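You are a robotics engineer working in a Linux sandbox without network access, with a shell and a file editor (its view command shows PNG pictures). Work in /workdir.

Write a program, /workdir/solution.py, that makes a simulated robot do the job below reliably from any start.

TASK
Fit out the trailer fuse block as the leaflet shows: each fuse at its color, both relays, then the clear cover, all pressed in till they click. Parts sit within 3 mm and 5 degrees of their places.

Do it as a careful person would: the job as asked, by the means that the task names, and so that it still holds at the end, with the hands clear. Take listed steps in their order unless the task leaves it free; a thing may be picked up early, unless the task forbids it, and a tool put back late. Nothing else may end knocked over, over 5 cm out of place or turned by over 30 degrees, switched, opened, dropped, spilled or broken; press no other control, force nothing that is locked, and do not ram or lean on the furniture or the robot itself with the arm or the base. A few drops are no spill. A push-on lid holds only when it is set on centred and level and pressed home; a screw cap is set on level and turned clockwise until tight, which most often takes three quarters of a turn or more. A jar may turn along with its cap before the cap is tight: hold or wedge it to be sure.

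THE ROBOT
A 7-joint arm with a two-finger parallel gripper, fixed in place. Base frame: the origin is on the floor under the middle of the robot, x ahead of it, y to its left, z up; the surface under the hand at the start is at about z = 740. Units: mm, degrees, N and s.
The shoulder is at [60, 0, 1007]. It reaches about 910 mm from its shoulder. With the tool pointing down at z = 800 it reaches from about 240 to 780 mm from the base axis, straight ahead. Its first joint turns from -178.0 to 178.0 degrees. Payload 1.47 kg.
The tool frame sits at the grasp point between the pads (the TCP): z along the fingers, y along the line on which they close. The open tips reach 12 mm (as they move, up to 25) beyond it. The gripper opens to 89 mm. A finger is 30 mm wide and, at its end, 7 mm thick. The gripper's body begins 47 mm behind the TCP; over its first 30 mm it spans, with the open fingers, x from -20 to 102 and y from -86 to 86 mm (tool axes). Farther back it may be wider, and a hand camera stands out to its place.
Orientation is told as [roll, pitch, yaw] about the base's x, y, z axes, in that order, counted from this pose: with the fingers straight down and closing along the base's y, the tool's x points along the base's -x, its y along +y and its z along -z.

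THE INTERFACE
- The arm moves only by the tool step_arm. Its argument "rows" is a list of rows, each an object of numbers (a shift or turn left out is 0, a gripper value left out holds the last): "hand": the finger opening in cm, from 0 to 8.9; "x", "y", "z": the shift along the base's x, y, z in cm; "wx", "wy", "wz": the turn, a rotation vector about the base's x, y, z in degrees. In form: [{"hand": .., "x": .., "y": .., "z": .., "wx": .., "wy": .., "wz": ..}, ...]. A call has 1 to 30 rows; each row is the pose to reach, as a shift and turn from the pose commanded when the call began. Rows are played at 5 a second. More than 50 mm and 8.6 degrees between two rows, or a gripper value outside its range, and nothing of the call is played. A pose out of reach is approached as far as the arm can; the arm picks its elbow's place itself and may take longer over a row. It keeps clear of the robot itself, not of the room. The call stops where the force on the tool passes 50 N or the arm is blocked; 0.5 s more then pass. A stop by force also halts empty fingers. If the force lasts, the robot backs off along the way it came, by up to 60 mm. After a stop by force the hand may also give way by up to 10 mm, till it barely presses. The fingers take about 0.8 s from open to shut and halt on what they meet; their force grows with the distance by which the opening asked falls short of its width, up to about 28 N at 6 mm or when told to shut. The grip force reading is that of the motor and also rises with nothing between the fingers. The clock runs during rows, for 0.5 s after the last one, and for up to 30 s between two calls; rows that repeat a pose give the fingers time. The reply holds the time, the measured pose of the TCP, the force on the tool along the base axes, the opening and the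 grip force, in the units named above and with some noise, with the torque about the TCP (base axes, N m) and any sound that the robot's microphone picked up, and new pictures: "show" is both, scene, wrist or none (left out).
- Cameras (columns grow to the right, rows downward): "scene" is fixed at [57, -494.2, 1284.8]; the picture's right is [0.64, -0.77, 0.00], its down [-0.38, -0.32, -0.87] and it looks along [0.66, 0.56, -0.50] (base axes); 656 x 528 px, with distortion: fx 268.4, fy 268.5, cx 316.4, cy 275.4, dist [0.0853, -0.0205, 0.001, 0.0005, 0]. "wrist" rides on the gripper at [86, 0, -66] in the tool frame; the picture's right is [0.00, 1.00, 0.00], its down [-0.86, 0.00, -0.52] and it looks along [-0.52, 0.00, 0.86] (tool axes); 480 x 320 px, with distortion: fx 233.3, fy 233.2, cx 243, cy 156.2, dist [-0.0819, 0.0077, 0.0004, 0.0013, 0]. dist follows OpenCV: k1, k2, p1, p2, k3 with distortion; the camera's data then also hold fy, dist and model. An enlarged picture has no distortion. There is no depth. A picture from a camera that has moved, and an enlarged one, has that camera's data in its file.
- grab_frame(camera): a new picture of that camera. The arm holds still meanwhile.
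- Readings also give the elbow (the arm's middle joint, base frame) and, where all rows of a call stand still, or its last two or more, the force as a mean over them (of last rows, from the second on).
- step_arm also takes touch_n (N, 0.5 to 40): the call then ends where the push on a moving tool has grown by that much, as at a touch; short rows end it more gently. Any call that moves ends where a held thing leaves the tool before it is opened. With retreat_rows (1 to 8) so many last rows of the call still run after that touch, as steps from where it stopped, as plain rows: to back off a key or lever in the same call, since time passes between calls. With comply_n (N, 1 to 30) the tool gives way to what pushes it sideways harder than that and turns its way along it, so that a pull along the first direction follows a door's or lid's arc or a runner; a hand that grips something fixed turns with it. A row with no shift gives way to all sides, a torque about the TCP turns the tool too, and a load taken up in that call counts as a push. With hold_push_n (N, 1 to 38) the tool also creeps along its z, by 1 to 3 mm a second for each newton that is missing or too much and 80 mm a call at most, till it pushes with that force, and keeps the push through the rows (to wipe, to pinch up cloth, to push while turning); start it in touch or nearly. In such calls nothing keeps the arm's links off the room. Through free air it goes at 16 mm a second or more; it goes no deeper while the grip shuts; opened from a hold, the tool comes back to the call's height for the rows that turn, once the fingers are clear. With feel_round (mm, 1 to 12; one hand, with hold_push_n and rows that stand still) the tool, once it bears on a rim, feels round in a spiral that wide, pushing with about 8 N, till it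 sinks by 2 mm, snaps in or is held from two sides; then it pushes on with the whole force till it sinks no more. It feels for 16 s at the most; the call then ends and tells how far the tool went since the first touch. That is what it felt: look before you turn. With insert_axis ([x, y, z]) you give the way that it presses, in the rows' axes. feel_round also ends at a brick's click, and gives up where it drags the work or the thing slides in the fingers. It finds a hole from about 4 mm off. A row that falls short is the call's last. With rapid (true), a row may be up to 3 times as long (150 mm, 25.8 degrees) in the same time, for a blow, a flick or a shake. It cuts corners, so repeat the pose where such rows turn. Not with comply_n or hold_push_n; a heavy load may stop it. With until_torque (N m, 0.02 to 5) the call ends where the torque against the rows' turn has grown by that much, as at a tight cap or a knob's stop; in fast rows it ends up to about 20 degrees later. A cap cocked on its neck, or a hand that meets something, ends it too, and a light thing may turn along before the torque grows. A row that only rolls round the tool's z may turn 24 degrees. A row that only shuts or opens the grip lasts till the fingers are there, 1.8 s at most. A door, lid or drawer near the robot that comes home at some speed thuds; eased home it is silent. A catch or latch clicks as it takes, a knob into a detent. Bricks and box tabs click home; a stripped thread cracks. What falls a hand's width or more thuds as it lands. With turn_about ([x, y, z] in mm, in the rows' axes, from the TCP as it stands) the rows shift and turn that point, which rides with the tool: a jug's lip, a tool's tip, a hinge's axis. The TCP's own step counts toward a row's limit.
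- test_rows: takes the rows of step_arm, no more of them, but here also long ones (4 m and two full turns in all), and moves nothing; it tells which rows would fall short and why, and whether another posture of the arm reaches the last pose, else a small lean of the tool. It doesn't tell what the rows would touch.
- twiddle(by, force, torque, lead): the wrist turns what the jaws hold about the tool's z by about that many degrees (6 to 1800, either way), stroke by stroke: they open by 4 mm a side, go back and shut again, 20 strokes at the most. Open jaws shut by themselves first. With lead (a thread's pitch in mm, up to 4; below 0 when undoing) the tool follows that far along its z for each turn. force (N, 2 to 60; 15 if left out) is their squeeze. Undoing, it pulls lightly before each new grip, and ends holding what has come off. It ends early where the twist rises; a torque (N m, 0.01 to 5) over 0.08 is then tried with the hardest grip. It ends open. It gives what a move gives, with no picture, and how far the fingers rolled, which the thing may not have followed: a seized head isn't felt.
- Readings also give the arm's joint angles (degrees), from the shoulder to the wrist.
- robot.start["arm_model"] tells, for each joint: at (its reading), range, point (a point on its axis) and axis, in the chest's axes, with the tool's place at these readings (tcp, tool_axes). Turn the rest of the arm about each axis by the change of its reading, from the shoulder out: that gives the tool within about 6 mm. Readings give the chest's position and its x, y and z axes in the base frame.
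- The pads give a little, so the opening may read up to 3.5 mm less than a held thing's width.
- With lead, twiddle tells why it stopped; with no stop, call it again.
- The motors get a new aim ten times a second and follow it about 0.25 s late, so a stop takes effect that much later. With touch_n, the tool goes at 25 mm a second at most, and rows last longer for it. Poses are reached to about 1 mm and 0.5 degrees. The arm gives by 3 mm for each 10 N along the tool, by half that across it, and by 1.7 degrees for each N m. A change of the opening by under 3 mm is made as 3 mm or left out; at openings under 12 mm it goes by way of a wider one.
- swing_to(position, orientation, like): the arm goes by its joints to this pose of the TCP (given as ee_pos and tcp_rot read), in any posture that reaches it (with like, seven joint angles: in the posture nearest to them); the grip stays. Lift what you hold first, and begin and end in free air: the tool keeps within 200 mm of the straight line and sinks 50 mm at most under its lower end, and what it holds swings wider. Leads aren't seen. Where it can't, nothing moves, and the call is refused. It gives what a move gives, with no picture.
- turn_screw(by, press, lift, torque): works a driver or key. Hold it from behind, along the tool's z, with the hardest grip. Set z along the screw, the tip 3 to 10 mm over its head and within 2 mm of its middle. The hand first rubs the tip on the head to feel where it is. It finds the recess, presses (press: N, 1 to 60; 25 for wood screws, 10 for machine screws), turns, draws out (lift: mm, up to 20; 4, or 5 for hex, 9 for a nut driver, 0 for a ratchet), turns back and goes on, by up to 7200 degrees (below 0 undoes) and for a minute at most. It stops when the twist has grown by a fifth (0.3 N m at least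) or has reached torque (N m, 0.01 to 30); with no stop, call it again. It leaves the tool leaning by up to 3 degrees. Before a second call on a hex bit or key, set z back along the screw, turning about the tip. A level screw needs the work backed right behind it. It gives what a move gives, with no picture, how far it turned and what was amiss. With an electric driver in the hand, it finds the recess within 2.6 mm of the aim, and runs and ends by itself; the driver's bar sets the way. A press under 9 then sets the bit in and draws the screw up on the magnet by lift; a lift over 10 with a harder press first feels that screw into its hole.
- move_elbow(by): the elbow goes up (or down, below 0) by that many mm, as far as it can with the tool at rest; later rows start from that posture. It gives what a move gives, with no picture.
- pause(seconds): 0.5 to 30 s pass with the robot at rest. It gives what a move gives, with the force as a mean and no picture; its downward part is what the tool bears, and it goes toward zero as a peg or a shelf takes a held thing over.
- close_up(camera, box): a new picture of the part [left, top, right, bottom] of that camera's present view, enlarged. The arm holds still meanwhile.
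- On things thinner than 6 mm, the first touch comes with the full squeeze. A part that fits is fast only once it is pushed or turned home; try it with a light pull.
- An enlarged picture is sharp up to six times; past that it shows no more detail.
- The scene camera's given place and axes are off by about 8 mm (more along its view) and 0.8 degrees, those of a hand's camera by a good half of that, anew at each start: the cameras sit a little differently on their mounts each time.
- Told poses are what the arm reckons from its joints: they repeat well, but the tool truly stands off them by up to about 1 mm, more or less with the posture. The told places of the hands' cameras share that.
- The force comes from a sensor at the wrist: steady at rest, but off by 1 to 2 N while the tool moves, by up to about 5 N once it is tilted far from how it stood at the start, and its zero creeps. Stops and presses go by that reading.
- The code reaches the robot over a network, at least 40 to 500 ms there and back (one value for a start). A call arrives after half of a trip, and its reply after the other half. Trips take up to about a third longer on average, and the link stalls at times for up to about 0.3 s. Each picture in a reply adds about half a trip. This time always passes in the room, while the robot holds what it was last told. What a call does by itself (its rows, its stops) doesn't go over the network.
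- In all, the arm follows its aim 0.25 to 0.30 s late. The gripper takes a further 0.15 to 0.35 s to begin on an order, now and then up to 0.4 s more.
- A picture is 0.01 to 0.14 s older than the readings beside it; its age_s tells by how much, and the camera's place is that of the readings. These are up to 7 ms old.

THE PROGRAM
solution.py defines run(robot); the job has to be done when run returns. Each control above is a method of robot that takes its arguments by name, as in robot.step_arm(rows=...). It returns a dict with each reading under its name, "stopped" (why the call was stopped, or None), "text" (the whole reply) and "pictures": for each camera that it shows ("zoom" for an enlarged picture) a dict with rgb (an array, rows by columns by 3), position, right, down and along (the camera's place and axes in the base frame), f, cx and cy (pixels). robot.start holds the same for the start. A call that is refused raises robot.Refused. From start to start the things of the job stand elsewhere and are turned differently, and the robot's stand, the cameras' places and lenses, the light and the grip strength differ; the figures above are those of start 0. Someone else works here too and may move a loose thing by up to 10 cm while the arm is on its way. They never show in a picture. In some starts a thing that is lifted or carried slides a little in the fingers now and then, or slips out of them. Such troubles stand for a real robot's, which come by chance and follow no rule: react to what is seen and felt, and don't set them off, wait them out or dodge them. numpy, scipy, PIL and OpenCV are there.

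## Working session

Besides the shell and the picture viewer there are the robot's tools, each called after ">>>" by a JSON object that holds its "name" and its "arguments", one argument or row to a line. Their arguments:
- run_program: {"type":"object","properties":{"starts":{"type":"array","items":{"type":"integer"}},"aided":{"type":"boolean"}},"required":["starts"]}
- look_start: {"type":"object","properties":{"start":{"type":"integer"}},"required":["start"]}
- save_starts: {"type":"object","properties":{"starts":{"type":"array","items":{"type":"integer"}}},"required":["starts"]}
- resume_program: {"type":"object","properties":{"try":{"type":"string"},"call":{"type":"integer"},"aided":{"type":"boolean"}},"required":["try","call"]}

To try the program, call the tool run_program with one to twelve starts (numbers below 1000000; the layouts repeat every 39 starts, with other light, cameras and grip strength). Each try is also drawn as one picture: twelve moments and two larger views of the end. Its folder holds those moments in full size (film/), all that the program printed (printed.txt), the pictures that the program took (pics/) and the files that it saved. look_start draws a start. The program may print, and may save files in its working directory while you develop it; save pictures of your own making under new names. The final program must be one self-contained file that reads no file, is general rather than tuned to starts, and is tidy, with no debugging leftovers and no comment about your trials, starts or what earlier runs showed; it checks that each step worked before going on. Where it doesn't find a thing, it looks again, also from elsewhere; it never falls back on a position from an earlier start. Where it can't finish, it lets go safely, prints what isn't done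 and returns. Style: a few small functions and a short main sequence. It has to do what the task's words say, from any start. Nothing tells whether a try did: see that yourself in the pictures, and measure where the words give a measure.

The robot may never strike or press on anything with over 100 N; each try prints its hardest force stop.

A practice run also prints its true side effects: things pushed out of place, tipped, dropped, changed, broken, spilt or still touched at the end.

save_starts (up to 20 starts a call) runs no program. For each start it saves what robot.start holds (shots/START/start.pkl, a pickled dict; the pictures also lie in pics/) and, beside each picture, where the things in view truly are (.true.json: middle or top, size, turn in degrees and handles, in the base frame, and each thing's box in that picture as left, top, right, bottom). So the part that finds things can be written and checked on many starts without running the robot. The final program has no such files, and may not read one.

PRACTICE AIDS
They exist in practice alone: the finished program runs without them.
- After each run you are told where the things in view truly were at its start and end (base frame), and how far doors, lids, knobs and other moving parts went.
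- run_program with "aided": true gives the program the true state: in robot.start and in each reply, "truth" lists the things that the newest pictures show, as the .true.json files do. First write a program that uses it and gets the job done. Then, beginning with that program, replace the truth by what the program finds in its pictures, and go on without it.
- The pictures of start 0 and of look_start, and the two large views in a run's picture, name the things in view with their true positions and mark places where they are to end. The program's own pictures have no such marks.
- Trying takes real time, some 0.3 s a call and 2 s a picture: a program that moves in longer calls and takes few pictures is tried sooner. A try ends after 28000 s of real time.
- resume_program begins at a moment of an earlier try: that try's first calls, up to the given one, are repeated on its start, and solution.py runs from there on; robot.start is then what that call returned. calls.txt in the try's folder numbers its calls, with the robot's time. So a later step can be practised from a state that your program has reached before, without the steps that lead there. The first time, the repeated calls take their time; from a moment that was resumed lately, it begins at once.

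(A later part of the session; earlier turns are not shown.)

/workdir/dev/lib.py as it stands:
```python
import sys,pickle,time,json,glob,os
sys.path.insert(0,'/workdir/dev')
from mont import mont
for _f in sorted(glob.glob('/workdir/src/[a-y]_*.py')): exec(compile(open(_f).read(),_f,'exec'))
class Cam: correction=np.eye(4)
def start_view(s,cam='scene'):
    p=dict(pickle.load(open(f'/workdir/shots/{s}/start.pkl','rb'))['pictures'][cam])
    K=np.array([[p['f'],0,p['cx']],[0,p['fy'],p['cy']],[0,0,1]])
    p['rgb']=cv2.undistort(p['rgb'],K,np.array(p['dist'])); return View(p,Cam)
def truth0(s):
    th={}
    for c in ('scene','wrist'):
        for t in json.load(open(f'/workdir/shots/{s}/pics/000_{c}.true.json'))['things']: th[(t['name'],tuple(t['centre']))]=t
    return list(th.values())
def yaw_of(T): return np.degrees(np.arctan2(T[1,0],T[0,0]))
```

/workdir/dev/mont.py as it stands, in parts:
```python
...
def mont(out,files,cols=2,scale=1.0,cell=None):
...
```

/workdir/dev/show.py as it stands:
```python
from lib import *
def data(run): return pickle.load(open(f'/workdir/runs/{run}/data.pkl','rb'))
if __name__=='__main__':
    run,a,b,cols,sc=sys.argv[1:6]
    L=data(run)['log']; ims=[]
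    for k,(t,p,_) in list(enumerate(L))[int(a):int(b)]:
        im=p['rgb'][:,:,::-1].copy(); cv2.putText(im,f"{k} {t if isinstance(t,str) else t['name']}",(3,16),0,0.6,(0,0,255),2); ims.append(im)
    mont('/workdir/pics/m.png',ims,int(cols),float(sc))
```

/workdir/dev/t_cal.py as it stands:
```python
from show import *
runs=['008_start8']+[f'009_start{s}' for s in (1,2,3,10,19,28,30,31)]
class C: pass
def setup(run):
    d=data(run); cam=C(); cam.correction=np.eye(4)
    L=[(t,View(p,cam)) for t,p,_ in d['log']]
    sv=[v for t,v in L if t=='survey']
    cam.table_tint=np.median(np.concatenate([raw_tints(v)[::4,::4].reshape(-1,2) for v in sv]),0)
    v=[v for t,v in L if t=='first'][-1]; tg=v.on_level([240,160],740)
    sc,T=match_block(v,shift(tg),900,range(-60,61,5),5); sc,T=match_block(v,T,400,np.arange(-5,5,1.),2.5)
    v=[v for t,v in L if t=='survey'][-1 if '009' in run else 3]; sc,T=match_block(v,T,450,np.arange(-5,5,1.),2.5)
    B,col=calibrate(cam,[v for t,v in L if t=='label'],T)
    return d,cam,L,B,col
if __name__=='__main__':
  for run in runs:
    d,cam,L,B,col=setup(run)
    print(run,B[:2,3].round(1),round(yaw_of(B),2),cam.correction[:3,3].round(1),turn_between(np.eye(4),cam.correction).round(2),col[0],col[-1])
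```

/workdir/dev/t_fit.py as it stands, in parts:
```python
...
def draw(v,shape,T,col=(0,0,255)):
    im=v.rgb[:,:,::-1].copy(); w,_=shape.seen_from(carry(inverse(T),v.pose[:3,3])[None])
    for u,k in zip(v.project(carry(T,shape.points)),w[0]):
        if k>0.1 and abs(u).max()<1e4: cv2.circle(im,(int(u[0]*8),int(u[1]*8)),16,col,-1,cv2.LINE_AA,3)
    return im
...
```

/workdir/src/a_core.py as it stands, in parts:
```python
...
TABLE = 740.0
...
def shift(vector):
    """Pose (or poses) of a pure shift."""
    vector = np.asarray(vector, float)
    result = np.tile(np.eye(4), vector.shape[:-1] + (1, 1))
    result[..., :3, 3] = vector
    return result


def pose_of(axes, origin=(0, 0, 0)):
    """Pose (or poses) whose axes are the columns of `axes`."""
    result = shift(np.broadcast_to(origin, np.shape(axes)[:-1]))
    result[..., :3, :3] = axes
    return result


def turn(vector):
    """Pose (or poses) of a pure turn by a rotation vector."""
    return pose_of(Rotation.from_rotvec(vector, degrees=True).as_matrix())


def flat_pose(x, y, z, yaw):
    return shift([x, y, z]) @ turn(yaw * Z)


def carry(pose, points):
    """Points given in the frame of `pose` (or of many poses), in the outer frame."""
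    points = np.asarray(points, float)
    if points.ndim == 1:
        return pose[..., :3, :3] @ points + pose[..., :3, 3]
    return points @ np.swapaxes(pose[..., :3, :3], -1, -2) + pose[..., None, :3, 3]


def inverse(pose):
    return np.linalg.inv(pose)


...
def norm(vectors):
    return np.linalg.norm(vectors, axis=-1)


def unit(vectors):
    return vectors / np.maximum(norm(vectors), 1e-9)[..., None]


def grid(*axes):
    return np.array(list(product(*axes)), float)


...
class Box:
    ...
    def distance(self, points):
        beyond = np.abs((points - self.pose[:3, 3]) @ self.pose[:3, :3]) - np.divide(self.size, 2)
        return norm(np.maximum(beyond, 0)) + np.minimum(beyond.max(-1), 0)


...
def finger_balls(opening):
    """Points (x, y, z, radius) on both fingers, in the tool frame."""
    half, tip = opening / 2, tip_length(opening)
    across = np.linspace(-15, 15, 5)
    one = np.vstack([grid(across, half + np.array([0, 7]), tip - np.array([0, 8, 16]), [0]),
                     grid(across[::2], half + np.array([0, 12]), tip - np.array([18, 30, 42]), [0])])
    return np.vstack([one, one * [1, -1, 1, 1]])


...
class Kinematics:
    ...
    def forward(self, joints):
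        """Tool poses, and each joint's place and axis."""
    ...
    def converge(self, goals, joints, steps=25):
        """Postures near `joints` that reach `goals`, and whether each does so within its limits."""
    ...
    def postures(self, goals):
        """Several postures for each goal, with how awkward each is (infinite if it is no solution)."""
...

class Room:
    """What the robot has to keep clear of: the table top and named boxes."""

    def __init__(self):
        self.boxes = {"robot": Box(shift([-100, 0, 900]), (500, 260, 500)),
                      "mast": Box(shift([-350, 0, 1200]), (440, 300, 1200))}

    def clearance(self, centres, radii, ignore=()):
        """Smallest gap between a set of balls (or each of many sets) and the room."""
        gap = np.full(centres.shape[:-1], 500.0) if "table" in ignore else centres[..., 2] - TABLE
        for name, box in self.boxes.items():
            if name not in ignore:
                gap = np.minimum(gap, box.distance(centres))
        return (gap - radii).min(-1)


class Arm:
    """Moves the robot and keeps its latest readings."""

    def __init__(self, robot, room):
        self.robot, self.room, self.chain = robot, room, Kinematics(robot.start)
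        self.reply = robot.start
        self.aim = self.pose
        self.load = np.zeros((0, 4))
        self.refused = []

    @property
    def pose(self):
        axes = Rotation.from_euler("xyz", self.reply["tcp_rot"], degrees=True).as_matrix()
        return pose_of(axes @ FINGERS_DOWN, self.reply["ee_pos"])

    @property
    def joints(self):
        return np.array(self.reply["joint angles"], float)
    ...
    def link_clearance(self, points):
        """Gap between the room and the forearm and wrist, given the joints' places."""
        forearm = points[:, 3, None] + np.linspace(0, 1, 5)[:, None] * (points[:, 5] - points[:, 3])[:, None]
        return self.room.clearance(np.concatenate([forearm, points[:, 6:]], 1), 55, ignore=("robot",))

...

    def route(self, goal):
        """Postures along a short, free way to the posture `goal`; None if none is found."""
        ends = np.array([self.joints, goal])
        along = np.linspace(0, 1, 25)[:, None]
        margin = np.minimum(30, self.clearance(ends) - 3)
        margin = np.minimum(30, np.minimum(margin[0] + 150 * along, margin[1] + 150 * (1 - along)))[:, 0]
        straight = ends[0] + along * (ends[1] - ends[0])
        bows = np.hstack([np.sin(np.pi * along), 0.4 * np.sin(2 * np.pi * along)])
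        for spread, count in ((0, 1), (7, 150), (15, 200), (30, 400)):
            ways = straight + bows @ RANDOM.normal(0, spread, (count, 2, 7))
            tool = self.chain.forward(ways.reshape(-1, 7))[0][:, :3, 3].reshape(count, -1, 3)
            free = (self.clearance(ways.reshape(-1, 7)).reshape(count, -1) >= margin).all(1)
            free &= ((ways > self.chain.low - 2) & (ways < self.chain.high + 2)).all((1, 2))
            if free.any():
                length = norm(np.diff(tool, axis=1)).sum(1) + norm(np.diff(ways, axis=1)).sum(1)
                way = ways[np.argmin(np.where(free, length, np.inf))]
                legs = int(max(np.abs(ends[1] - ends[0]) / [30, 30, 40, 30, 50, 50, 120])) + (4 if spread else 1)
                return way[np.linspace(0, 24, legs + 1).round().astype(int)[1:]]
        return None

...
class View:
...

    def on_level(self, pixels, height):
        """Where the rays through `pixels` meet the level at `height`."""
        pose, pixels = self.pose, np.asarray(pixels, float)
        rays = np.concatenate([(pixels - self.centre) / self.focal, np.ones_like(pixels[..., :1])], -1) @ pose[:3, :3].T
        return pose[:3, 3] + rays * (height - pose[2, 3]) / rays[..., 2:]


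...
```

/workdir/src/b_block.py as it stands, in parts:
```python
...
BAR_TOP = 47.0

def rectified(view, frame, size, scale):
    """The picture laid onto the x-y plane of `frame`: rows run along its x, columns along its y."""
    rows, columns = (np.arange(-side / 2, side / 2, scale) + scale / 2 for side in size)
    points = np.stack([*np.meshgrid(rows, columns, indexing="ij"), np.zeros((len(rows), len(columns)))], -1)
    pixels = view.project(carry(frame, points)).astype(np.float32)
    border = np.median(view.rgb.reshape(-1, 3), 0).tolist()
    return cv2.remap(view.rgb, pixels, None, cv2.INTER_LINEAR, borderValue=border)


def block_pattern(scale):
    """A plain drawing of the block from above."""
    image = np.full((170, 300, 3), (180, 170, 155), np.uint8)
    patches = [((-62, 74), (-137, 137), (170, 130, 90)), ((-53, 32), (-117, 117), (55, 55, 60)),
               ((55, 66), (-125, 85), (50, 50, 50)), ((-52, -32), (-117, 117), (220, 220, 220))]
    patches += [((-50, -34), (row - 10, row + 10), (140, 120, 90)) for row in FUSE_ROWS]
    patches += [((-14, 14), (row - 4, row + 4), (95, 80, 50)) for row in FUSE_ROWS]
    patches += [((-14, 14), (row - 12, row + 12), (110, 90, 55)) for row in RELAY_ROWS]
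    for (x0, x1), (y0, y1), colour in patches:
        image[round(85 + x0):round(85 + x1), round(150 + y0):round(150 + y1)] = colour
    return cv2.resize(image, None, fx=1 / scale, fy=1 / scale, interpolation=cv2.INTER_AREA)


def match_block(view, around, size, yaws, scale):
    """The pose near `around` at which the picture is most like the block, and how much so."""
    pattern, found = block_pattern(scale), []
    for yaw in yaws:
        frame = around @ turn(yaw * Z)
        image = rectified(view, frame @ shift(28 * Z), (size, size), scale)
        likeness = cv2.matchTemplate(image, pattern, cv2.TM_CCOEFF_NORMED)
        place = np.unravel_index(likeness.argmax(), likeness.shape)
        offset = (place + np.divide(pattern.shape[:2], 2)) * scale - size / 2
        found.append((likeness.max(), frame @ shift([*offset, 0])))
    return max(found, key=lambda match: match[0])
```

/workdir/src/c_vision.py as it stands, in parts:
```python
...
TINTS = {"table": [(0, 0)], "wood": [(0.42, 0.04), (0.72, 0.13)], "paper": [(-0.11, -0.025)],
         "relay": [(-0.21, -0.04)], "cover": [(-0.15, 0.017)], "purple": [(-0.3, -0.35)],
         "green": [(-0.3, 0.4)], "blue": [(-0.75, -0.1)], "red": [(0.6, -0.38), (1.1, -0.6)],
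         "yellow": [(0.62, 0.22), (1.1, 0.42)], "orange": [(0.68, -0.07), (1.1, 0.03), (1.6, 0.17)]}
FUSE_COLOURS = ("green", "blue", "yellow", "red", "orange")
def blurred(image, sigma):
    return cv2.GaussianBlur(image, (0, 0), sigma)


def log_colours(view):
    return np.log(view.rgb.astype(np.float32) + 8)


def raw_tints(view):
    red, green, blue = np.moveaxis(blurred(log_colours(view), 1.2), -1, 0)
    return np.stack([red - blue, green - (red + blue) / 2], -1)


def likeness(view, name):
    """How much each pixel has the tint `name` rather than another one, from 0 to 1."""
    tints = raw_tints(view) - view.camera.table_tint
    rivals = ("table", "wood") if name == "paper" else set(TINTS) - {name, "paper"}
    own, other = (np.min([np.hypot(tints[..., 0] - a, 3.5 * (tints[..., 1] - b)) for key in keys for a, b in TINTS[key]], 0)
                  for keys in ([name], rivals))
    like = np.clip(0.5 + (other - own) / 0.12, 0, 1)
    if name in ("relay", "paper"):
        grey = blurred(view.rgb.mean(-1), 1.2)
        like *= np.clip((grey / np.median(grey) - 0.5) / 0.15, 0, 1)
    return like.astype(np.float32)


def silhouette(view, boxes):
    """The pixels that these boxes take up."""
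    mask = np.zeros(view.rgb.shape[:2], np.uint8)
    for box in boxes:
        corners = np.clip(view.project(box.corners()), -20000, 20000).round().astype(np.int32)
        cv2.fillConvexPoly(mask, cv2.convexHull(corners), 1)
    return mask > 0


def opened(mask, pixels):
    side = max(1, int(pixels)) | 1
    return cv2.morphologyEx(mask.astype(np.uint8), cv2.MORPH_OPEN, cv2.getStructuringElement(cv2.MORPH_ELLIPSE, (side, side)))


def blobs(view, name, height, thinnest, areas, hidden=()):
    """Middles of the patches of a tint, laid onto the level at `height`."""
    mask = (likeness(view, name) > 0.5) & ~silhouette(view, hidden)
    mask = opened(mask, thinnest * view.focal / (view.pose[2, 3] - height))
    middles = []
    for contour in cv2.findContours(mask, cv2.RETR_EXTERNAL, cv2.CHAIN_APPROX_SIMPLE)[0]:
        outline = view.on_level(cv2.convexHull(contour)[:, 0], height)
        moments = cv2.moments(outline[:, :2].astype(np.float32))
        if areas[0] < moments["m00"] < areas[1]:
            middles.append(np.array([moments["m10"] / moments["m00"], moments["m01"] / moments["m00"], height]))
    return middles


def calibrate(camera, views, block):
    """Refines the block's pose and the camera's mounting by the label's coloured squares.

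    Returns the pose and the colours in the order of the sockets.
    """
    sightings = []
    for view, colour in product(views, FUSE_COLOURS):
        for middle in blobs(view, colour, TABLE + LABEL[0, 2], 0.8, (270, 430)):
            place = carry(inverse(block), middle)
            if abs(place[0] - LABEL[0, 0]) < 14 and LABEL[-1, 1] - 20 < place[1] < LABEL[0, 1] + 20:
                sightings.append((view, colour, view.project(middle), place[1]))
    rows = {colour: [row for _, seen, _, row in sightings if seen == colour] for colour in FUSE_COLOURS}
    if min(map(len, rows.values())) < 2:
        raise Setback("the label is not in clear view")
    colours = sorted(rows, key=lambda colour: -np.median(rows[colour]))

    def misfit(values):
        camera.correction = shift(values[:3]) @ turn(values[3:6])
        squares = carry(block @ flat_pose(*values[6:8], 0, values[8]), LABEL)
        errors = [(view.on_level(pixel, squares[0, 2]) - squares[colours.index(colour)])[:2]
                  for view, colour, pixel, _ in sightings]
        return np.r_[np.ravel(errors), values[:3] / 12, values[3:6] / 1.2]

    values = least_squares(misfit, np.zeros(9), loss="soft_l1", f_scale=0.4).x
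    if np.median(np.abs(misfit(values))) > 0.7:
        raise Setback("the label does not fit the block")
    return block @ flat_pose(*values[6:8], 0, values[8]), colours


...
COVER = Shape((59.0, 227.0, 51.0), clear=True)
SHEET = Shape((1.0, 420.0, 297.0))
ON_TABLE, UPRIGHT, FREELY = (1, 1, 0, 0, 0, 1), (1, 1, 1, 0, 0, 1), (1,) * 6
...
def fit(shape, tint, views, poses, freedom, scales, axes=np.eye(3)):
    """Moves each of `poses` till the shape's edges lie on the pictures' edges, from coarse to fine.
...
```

View /workdir/pics/m.png

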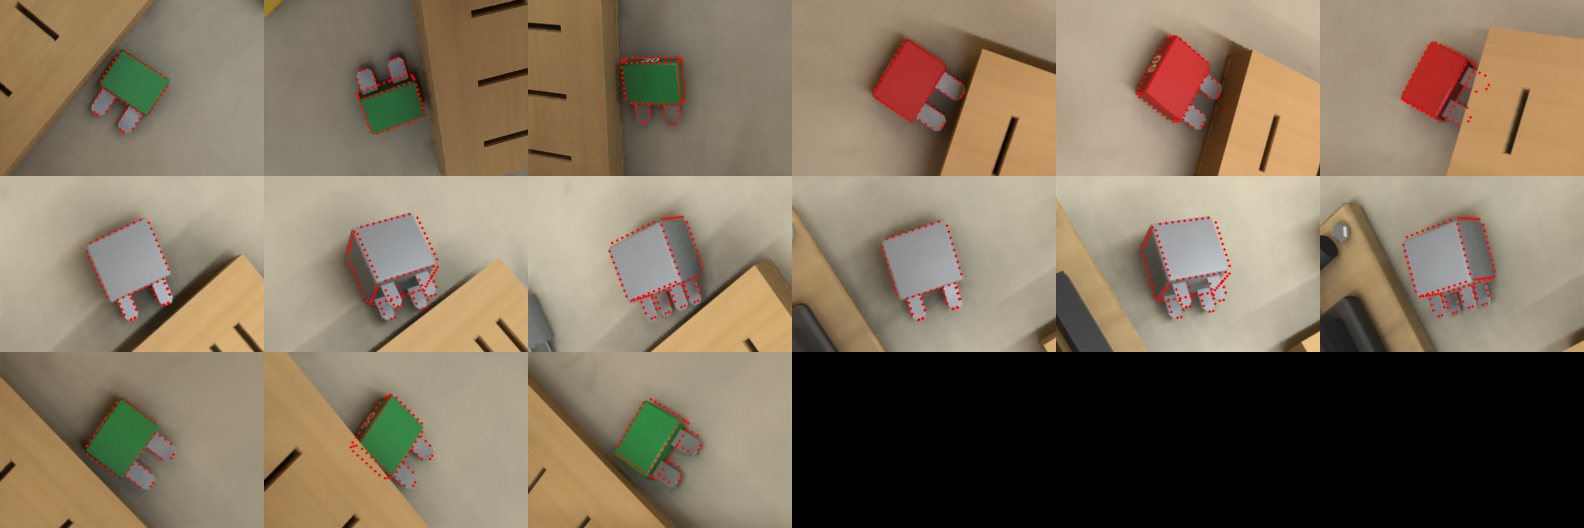

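```bash
cd /workdir
python - <<'EOF'
s=open('src/a_core.py').read()
i=s.index("class Room:"); j=s.index("class Arm:")
s=s[:i]+'''class Room:
    """What the robot has to keep clear of: the table top, named boxes, and a map of low clutter."""

    MAP, MAP_SIZE = shift([500, 0, TABLE + 20]), (1400, 2200)
    WOOD, PARTS = 21, 48

    def __init__(self):
        self.boxes = {"robot": Box(shift([-100, 0, 900]), (500, 260, 500)),
                      "mast": Box(shift([-350, 0, 1200]), (440, 300, 1200))}
        self.heights = np.full(self.MAP_SIZE, self.WOOD, np.uint8)
        self.gaps = {self.WOOD: np.zeros(self.MAP_SIZE)}

    def note(self, heights):
        """Takes a newer map of the clutter's heights, with 255 where it shows nothing."""
        self.heights = np.where(heights == 255, self.heights, heights)
        self.gaps = {level: cv2.distanceTransform((self.heights < level).astype(np.uint8), cv2.DIST_L2, 5)
                     for level in (self.WOOD, self.PARTS)}

    def clearance(self, centres, radii, ignore=()):
        """Smallest gap between a set of balls (or each of many sets) and the room."""
        above = centres[..., 2] - TABLE
        gap = np.full_like(above, 500) if "table" in ignore else above
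        cells = centres[..., :2] - self.MAP[:2, 3] + np.divide(self.MAP_SIZE, 2)
        rows, columns = np.moveaxis(np.clip(cells, 0, np.subtract(self.MAP_SIZE, 1)).astype(int), -1, 0)
        for level, gaps in self.gaps.items():
            gap = np.minimum(gap, np.hypot(gaps[rows, columns], np.maximum(above - level, 0)))
        for name, box in self.boxes.items():
            if name not in ignore:
                gap = np.minimum(gap, box.distance(centres))
        return (gap - radii).min(-1)


'''+s[j:]
s=s.replace("across = np.linspace(-15, 15, 5)","across = np.linspace(-15, 15, 7)").replace("across[::2]","across[::3]")
s=s.replace('''    def route(self, goal):''','''    def approaches(self, goals, rise):
        """For each goal: a posture at `rise` from it that leads straight to it, and how awkward that is."""
        joints, costs = self.chain.postures(goals)
        ends = joints.reshape(-1, 7)
        starts, solved = self.chain.converge(np.repeat(shift(rise) @ goals, joints.shape[1], 0), ends, steps=8)
        solved &= (np.abs(starts - ends).max(1) < 30) & (self.link_clearance(self.chain.forward(ends)[1]) > 8)
        solved &= self.clearance(starts) > -np.inf
        costs = np.where(solved.reshape(costs.shape), costs + 0.05 * norm(joints - self.joints), np.inf)
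        return starts.reshape(joints.shape)[np.arange(len(goals)), costs.argmin(1)], costs.min(1)

    def route(self, goal):''')
s=s.replace('''    def on_level(self''','''    def laid_flat(self, image, frame, size, scale=1.0, border=255, blend=cv2.INTER_NEAREST):
        """An image of this view laid onto the x-y plane of `frame`: rows run along x, columns along y."""
        lens = np.array([[self.focal, 0, self.centre[0]], [0, self.focal, self.centre[1]], [0, 0, 1]])
        local = inverse(self.pose) @ frame @ shift([(scale - size[0]) / 2, (scale - size[1]) / 2, 0])
        mapping = lens @ (local[:3, [1, 0, 3]] * [scale, scale, 1])
        cells = round(size[1] / scale), round(size[0] / scale)
        return cv2.warpPerspective(image, mapping, cells, flags=blend | cv2.WARP_INVERSE_MAP, borderValue=border)

    def on_level(self''')
open('src/a_core.py','w').write(s)

s=open('src/b_block.py').read()
i=s.index("def rectified("); j=s.index("def block_pattern")
s=s[:i]+'''def block_boxes(block):
    spans = {"board": ((-62, 76), 138, 11), "wires": ((25, 68), 127, 24), "base": ((-53, 32), 118, 25),
             "bar": ((-26, 26), 112, BAR_TOP)}
    return {name: Box(block @ shift([(near + far) / 2, 0, top / 2]), (far - near, 2 * half, top))
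            for name, ((near, far), half, top) in spans.items()}


'''+s[j:]
s=s.replace("""        image = rectified(view, frame @ shift(28 * Z), (size, size), scale)
""","""        image = view.laid_flat(view.rgb, frame @ shift(28 * Z), (size, size), scale, border, cv2.INTER_LINEAR)
""").replace("""    pattern, found = block_pattern(scale), []
""","""    pattern, found = block_pattern(scale), []
    border = np.median(view.rgb, (0, 1)).tolist()
""")
open('src/b_block.py','w').write(s)
s=open('src/c_vision.py').read()
s=s.replace('''def opened(mask, pixels):
    side = max(1, int(pixels)) | 1
    return cv2.morphologyEx(mask.astype(np.uint8), cv2.MORPH_OPEN, cv2.getStructuringElement(cv2.MORPH_ELLIPSE, (side, side)))
''','''def tidied(view, mask, thinnest):
    """The mask without its holes and specks, and without what is thinner than `thinnest` mm."""
    mask = mask.astype(np.uint8)
    for operation, width in ((cv2.MORPH_CLOSE, thinnest / 2), (cv2.MORPH_OPEN, thinnest)):
        side = int(width * view.focal / (view.pose[2, 3] - TABLE)) | 1
        mask = cv2.morphologyEx(mask, operation, cv2.getStructuringElement(cv2.MORPH_ELLIPSE, (side, side)))
    return mask
''').replace('''    mask = (likeness(view, name) > 0.5) & ~silhouette(view, hidden)
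    mask = opened(mask, thinnest * view.focal / (view.pose[2, 3] - height))
''','''    mask = tidied(view, (likeness(view, name) > 0.5) & ~silhouette(view, hidden), thinnest)
''')
s=s.replace('''def calibrate(''','''def clutter(view, hidden, cleared):
    """A map of the heights of what is not bare table; `hidden` boxes block the sight, `cleared` ones count as gone."""
    ignored = silhouette(view, [*hidden, *cleared])
    things = (likeness(view, "table") < 0.25) & ~ignored
    heights = Room.WOOD * tidied(view, things, 3)
    heights[tidied(view, things & (likeness(view, "wood") < 0.3), 6) > 0] = Room.PARTS
    heights[silhouette(view, hidden)] = 255
    heights[silhouette(view, cleared)] = 0
    return view.laid_flat(heights, Room.MAP, Room.MAP_SIZE)


def calibrate(''')
open('src/c_vision.py','w').write(s)
EOF
cat > src/d_find.py <<'EOF'


# ---------------------------------------------------------------- finding the loose things

LYING, ON_EDGE, ON_HEAD = turn(90 * X), turn(90 * Y), turn(180 * X)
STANCES = (LYING, 360), (ON_EDGE, 360), (np.eye(4), 180), (ON_HEAD, 180)


def resting(shape, pose):
    """The pose moved up or down till the shape touches the table."""
    return shift((TABLE - carry(pose, shape.corners)[:, 2].min()) * Z) @ pose


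def meeting_point(views, points):
    """The place nearest to the rays from each view through its point."""
    eyes = np.array([view.pose[:3, 3] for view in views])
    rays = unit(np.array(points) - eyes)
    across = np.eye(3) - rays[:, :, None] * rays[:, None, :]
    return np.linalg.solve(across.sum(0), np.einsum("nij,nj->i", across, eyes))


def fit_level(shape, tint, views, pose):
    """Fits once more; what is nearly level, or nearly on the table, is taken to be exactly so."""
    axis = pose[:3, np.abs(pose[2, :3]).argmax()]
    freedom = FREELY
    if abs(axis[2]) > np.cos(np.radians(5 if shape is not COVER else 2)):
        levelled = turn(np.degrees(np.cross(axis * np.sign(axis[2]), Z))) @ pose
        pose, freedom = pose_of(levelled[:3, :3], pose[:3, 3]), UPRIGHT
        if abs((resting(shape, pose) - pose)[2, 3]) < 3:
            pose, freedom = resting(shape, pose), ON_TABLE
    return fit(shape, tint, views, pose, freedom, (0.8, 0.4))


def fit_part(shape, tint, views, middle):
    """The pose of a fuse or relay near `middle`, however it lies or stands, and the quality of the fit."""
    starts = [flat_pose(*middle, yaw) @ stance for stance, arc in STANCES for yaw in range(0, arc, 30)]
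    pose = fit(shape, tint, views, starts, FREELY, (3, 1.6, 0.8))[0]
    starts = [pose @ turn(yaw * Z) @ stance for stance, arc in STANCES for yaw in range(0, arc, 90)]
    return fit_level(shape, tint, views, fit(shape, tint, views, starts, FREELY, (1, 0.7, 0.4))[0])


def fit_cover(views, middle):
    starts = [flat_pose(*middle, yaw) for yaw in range(0, 180, 15)]
    pose = fit(COVER, "cover", views, starts, UPRIGHT, (9, 5, 2.5))[0]
    return fit_level(COVER, "cover", views, fit(COVER, "cover", views, pose, FREELY, (2.5, 1.5, 0.8))[0])


def fit_leaflet(views, block):
    """A box that holds the leaflet, which stands behind the block and leans back, and the quality of the fit."""
    starts = [block @ flat_pose(x, y, 132, yaw) @ turn(27 * Y)
              for x, y, yaw in grid((190, 245, 300), range(-240, 241, 80), (-16, 0, 16))]
    sheet, quality = fit(SHEET, "paper", views, starts, ON_TABLE, (20, 10, 5, 2.5))
    return Box(sheet @ shift(72 * X), (150, 426, 303)), quality
EOF
cat > dev/t_sv.py <<'EOF'
from t_fit import *
ims=[]
for run in (sys.argv[1:] or runs[1:]):
    d,cam,L,B,col=setup(run); sv=[v for t,v in L if t=='survey']
    t0=time.time(); box,q=fit_leaflet(sv,B); S=box.pose@shift(-72*X)
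    tl=[t for t in d['truth'] if t['name']=='leaflet']
    print(run,'leaf q %.2f'%q,carry(flat_pose(*S[:3,3],yaw_of(S)),[29,0,0]).round(),round(yaw_of(S)-90),[(t['centre'],t['yaw']) for t in tl],'%.1fs'%(time.time()-t0))
    cv=[v for t,v in L if not isinstance(t,str) and 'cover' in t['name']][:3]; tc=[t for t in d['truth'] if 'cover' in t['name']][0]
    hid=[box,*block_boxes(B).values()]
    bl=[m for v in sv for m in blobs(v,'cover',775,15,(3000,30000),hid)]
    pts=[min(blobs(v,'cover',775,15,(3000,40000),hid),key=lambda m:norm(m-tc['centre'])) for v in cv]
    m=meeting_point(cv,pts); T,q=fit_cover(cv,m)
    print('   cover q %.2f'%q,(T[:3,3]-tc['centre']).round(1),'%.1f'%((yaw_of(T)+90-tc['yaw']+90)%180-90),'tilt %.1f'%np.degrees(np.arccos(T[2,2])),(m-tc['centre']).round(),[(b-tc['centre'])[:2].round().tolist() for b in bl])
    room=Room(); hid.append(Box(T,COVER.size+4))
    for v in sv: room.note(clutter(v,hid,[]))
    lab=Box(B@shift([-42,0,25]),(24,238,1))
    o=''
    for c in FUSE_COLOURS+('relay',):
        tr=np.array([t['centre'] for t in d['truth'] if t['name'].split()[0]==c])
        bl=[m for v in sv for m in blobs(v,c,752,*((12,(400,2000)) if c=='relay' else (5,(120,1500))),[box,hid[-1],lab])]
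        o+=f' {c}:'+','.join('%d'%norm((tr-m)[:,:2]).min() for m in bl)
    print('  ',o)
    im=cv2.resize((room.heights[::-1,::-1][250:1150,400:1900]*5),None,fx=.27,fy=.27,interpolation=cv2.INTER_AREA); ims+=[cv2.cvtColor(im,cv2.COLOR_GRAY2BGR),cv2.resize(draw(sv[2],SHEET,S),(365,243))]
mont('/workdir/pics/m.png',ims,4,1)
EOF
python dev/t_sv.py
```

```text
009_start1 leaf q 0.89 [ 894. -116.  872.] -89 [([891.0, -113.0, 873.0], -89.0)] 2.6s
   cover q 0.58 [-0.3 -1.9  0.5] -0.0 tilt 0.0 [-0. -2. 25.] [[-1.0, 90.0], [-0.0, -2.0]]
    green:7,7 blue:9,7,5 yellow:6,5 red:4,3 orange:6 relay:210,166,10,6,7,7
009_start2 leaf q 0.76 [ 841. -172.  872.] -88 [([836.0, -173.0, 873.0], -87.0)] 2.5s
   cover q 0.58 [-0.3 -2.4  0.5] 0.1 tilt 0.0 [-1. -3. 26.] [[10.0, 33.0], [1.0, -3.0]]
    green:5,4 blue:6,7,7,8 yellow:8,8 red:10,7,9 orange:9,9 relay:1,7,2,503,7,8,10
009_start3 leaf q 0.82 [839. -24. 872.] -109 [([838.0, -23.0, 873.0], -108.0)] 2.5s
   cover q 0.60 [ 0.9 -1.5 -0.6] 0.1 tilt 3.6 [-1. -1. 26.] [[-15.0, 84.0], [-3.0, 1.0]]
    green:5,6 blue:15 yellow:5 red:6 orange:6,7 relay:129,487,11,9,5
009_start10 leaf q 0.83 [885.  39. 872.] -71 [([882.0, 38.0, 873.0], -71.0)] 2.5s
   cover q 0.65 [ 2.3 -0.8  0.2] 0.2 tilt 5.4 [-1. -0. 26.] [[-2.0, 84.0], [-69.0, -226.0], [-1.0, 1.0]]
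    green:5,5 blue:5,5 yellow:5 red:5 orange:7,7 relay:12,6,3,468,3,13
009_start19 leaf q 0.95 [789. 571. 872.] -39 [([788.0, 570.0, 873.0], -39.0)] 2.4s
   cover q 0.64 [ 0.3 -2.   0.5] -0.3 tilt 0.0 [-0. -2. 26.] [[-76.0, 44.0], [-1.0, -2.0]]
    green:7,7 blue:7,6 yellow:7 red:6 orange:7,7 relay:154,8,4,8
009_start28 leaf q 0.85 [ 808. -224.  872.] -99 [([807.0, -222.0, 873.0], -98.0)] 2.4s
   cover q 0.54 [1.1 0.9 0.5] -0.4 tilt 0.0 [ 0. -0. 22.] [[-26.0, 77.0], [4.0, 0.0]]
    green:5 blue:5,8 yellow:5 red:6 orange:6,3 relay:4,1,8
009_start30 leaf q 0.77 [ 839. -274.  872.] -94 [([837.0, -273.0, 873.0], -94.0)] 2.5s
   cover q 0.58 [-1.4 -0.1  0.9] -0.5 tilt 2.2 [-2. -1. 26.] [[12.0, 35.0], [2.0, 4.0]]
    green:6,8 blue:6 yellow:6,11 red:6 orange:6,8,9 relay:85,485,2,3,6,11
009_start31 leaf q 0.87 [810.  94. 872.] -97 [([808.0, 94.0, 873.0], -96.0)] 2.5s
   cover q 0.54 [-0.6  0.   0.5] 0.9 tilt 0.0 [-1. -2. 23.] [[25.0, 68.0], [0.0, 0.0]]
    green:6,6 blue:6 yellow:7 red:5 orange:7,7,15 relay:181,3,459,13,1,17
```

View /workdir/pics/m.png

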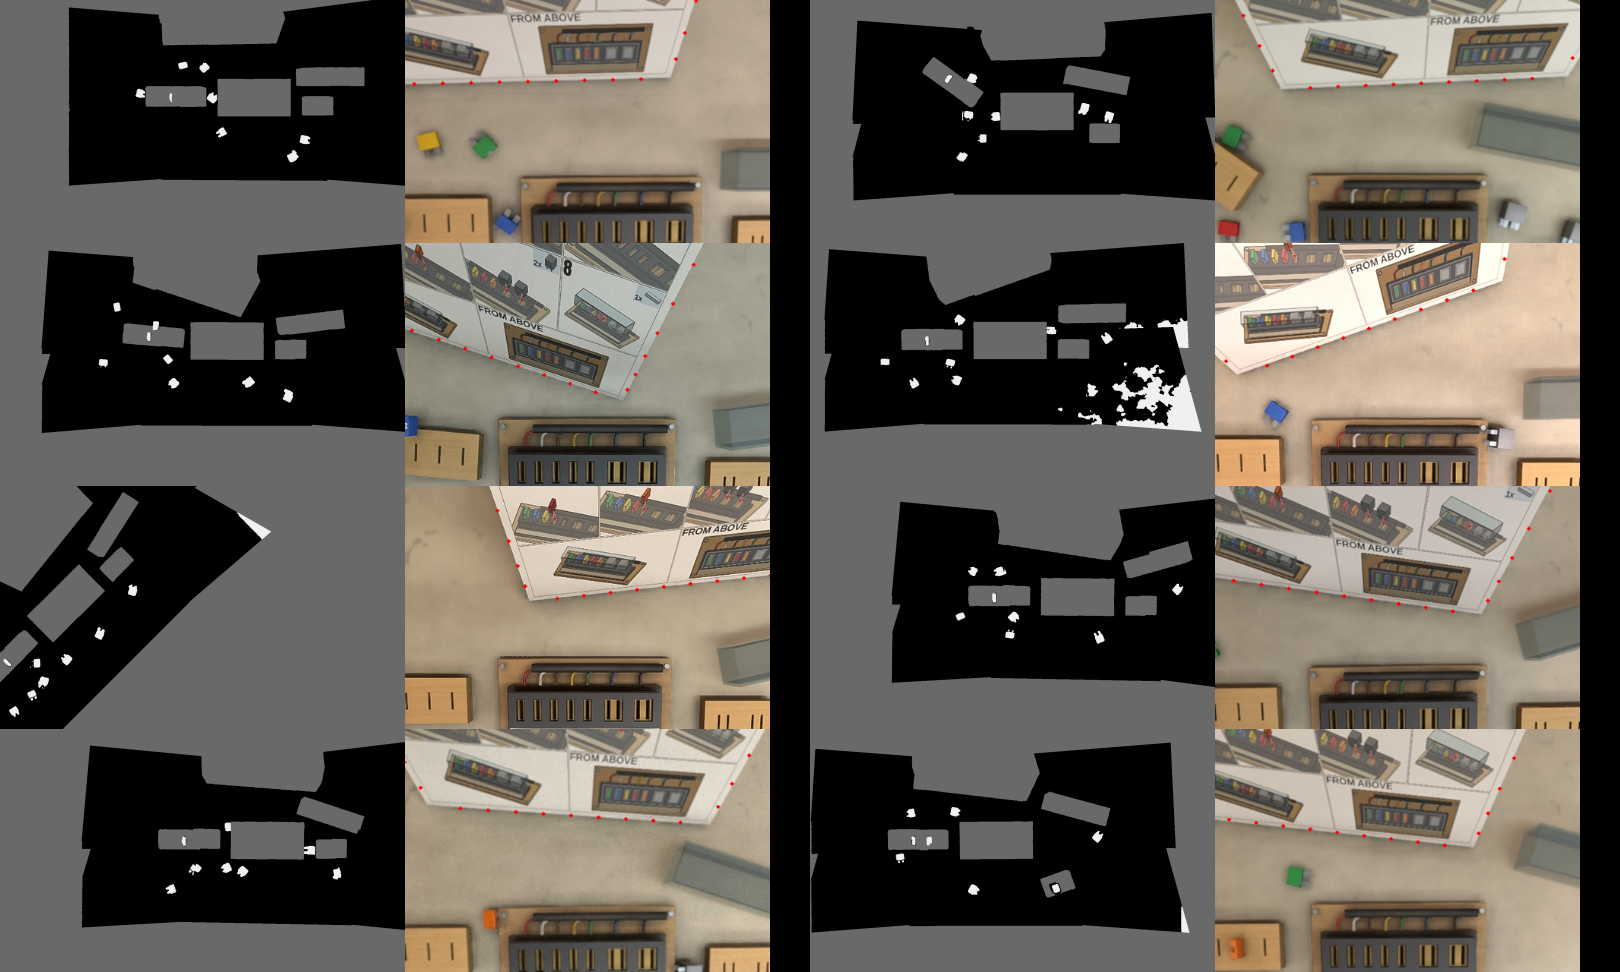

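```bash
cd /workdir && python - <<'EOF'
s=open('src/c_vision.py').read()
i=s.index("def raw_tints"); j=s.index("def silhouette")
s=s[:i]+'''def raw_tints(view):
    red, green, blue = np.moveaxis(blurred(log_colours(view), 1.2), -1, 0)
    return np.stack([red - blue, green - (red + blue) / 2], -1)


def tint_distance(tints, tint):
    return np.hypot(tints[..., 0] - tint[0], 3.5 * (tints[..., 1] - tint[1]))


def tints_of(view):
    """Each pixel's tint counted from the table's, which drifts with the light, and its relative brightness."""
    tints, light = raw_tints(view) - view.camera.table_tint, blurred(log_colours(view).mean(-1), 1.2)
    samples, levels = tints[::4, ::4].reshape(-1, 2), light[::4, ::4].ravel()
    line, table = np.zeros((2, 2)), levels
    for reach in (0.09, 0.07, 0.06):
        near = tint_distance(samples - np.outer(levels, line[0]), line[1]) < reach
        if near.mean() > 0.1:
            table = levels[near]
            slope = np.cov(table, samples[near].T)[0, 1:] / (table.var() + 0.002)
            line = np.array([slope, samples[near].mean(0) - slope * table.mean()])
    drift = np.clip(light, *np.percentile(table, (10, 99.5)))[..., None] * line[0] + line[1]
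    return tints - drift, np.exp(light - np.median(table))


def likeness(view, name):
    """How much each pixel has the tint `name` rather than another one, from 0 to 1."""
    tints, light = tints_of(view)
    rivals = ("table", "wood") if name == "paper" else set(TINTS) - {name, "paper"}
    own, other = (np.min([tint_distance(tints, tint) for key in keys for tint in TINTS[key]], 0)
                  for keys in ([name], rivals))
    like = np.clip(0.5 + (other - own) / 0.12, 0, 1)
    if name in ("relay", "paper"):
        like *= np.clip((light - 0.55) / 0.15, 0, 1)
    return like.astype(np.float32)


'''+s[j:]
open('src/c_vision.py','w').write(s)
s=open('src/d_find.py').read()
s=s.replace("np.radians(5 if shape is not COVER else 2)","np.radians(8 if shape is COVER else 5)")
open('src/d_find.py','w').write(s)
EOF
cat > dev/t_x.py <<'EOF'
from t_fit import *
ims=[]
for run,ks in (('009_start10',(3,4)),('009_start1',(1,2,5)),('009_start3',(2,4)),('009_start31',(2,4))):
    d,cam,L,B,col=setup(run); sv=[v for t,v in L if t=='survey']
    for k in ks:
        v=sv[k]; im=np.dstack([likeness(v,'relay'),likeness(v,'cover'),1-likeness(v,'table')])*255
        ims+=[v.rgb[:,:,::-1],im.astype(np.uint8)]
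mont('/workdir/pics/m.png',ims,6,0.55)
EOF
python dev/t_x.py
```

```text
(no output)
```

View /workdir/pics/m.png

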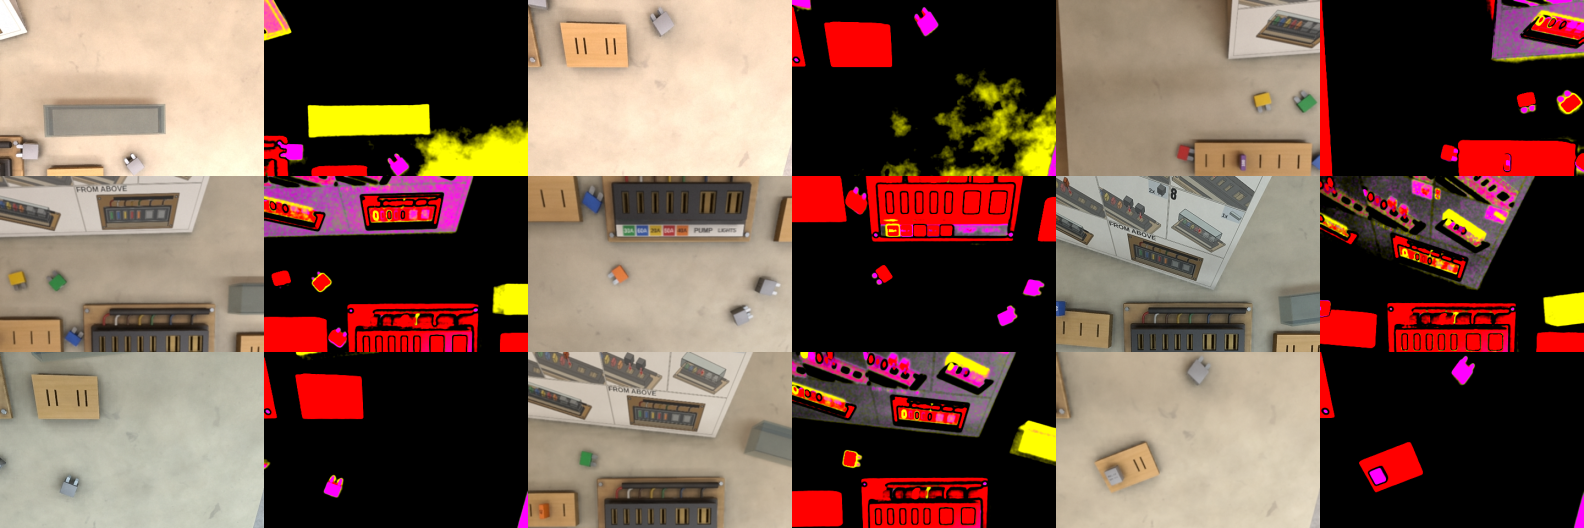

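```bash
cd /workdir && python - <<'EOF'
import sys; sys.path.insert(0,'dev')
from show import *
L=data('009_start10')['log']; im=[p['rgb'] for t,p,_ in L if t=='survey'][4].reshape(-1,3).astype(float)
for g in range(190,250,8):
    m=abs(im[:,1]-g)<2
    if m.sum()>20: print(g,np.median(im[m],0),np.percentile(im[m,0],10))
EOF
python - <<'EOF'
s=open('/workdir/src/c_vision.py').read()
i=s.index("def raw_tints"); j=s.index("def silhouette")
s=s[:i]+'''def tints_of(view):
    """Each pixel's tint. Where red is overexposed, it is taken to be at least as on the table."""
    red, green, blue = np.moveaxis(blurred(log_colours(view), 1.2), -1, 0)
    warmth, greenness = view.camera.table_tint
    red = np.where(red > np.log(250), np.maximum(red, green + warmth / 2 - greenness), red)
    return np.stack([red - blue - warmth, green - (red + blue) / 2 - greenness], -1)


def likeness(view, name):
    """How much each pixel has the tint `name` rather than another one, from 0 to 1."""
    warmth, greenness = np.moveaxis(tints_of(view), -1, 0)
    rivals = ("table", "wood") if name == "paper" else set(TINTS) - {name, "paper"}
    own, other = (np.min([np.hypot(warmth - a, 3.5 * (greenness - b)) for key in keys for a, b in TINTS[key]], 0)
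                  for keys in ([name], rivals))
    like = np.clip(0.5 + (other - own) / 0.12, 0, 1)
    if name in ("relay", "paper"):
        grey = blurred(view.rgb.mean(-1), 1.2)
        like *= np.clip((grey / np.median(grey) - 0.52) / 0.15, 0, 1)
    return like.astype(np.float32)


'''+s[j:]
s=s.replace('''    """Middles of the patches of a tint, laid onto the level at `height`."""''','''    """Middles of the patches of a tint whose area lies within `areas`, laid onto the level at `height`."""''')
open('/workdir/src/c_vision.py','w').write(s)
s=open('/workdir/dev/t_cal.py').read()
s=s.replace("cam.table_tint=np.median(np.concatenate([raw_tints(v)","cam.table_tint=np.zeros(2); cam.table_tint=np.median(np.concatenate([tints_of(v)")
open('/workdir/dev/t_cal.py','w').write(s)
EOF
python dev/t_sv.py 009_start10 009_start3 009_start2
```

```text
190 [246. 190. 135.] 213.0
198 [224. 198. 173.] 222.0
206 [233. 206. 180.] 231.0
214 [242. 214. 187.] 240.0
222 [251. 222. 195.] 249.0
230 [255. 230. 203.] 253.0
238 [255. 238. 210.] 253.0
246 [255. 246. 218.] 253.0
009_start10 leaf q 0.83 [885.  39. 872.] -71 [([882.0, 38.0, 873.0], -71.0)] 2.9s
   cover q 0.56 [ 0.1 -0.7  0.5] 0.3 tilt 0.0 [-1. -0. 26.] [[-2.0, 84.0], [-1.0, 1.0]]
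    green:5,5 blue:5,5 yellow:5 red:5 orange:7,7 relay:12,7,3,468,3,13
009_start3 leaf q 0.82 [839. -24. 872.] -109 [([838.0, -23.0, 873.0], -108.0)] 2.9s
   cover q 0.56 [-0.9 -1.5  0.5] 0.1 tilt 0.0 [-1. -1. 26.] [[-15.0, 84.0], [-3.0, 1.0]]
    green:5,6 blue:15 yellow:5 red:6 orange:6,7 relay:487,11,9,5
009_start2 leaf q 0.76 [ 841. -172.  872.] -87 [([836.0, -173.0, 873.0], -87.0)] 2.7s
   cover q 0.58 [-0.2 -2.2  0.5] 0.1 tilt 0.0 [-1. -3. 26.] [[10.0, 33.0], [1.0, -3.0]]
    green:5,4 blue:6,7,7,8 yellow:8,8 red:10,7,9 orange:9,9 relay:1,7,2,503,7,8,10
```

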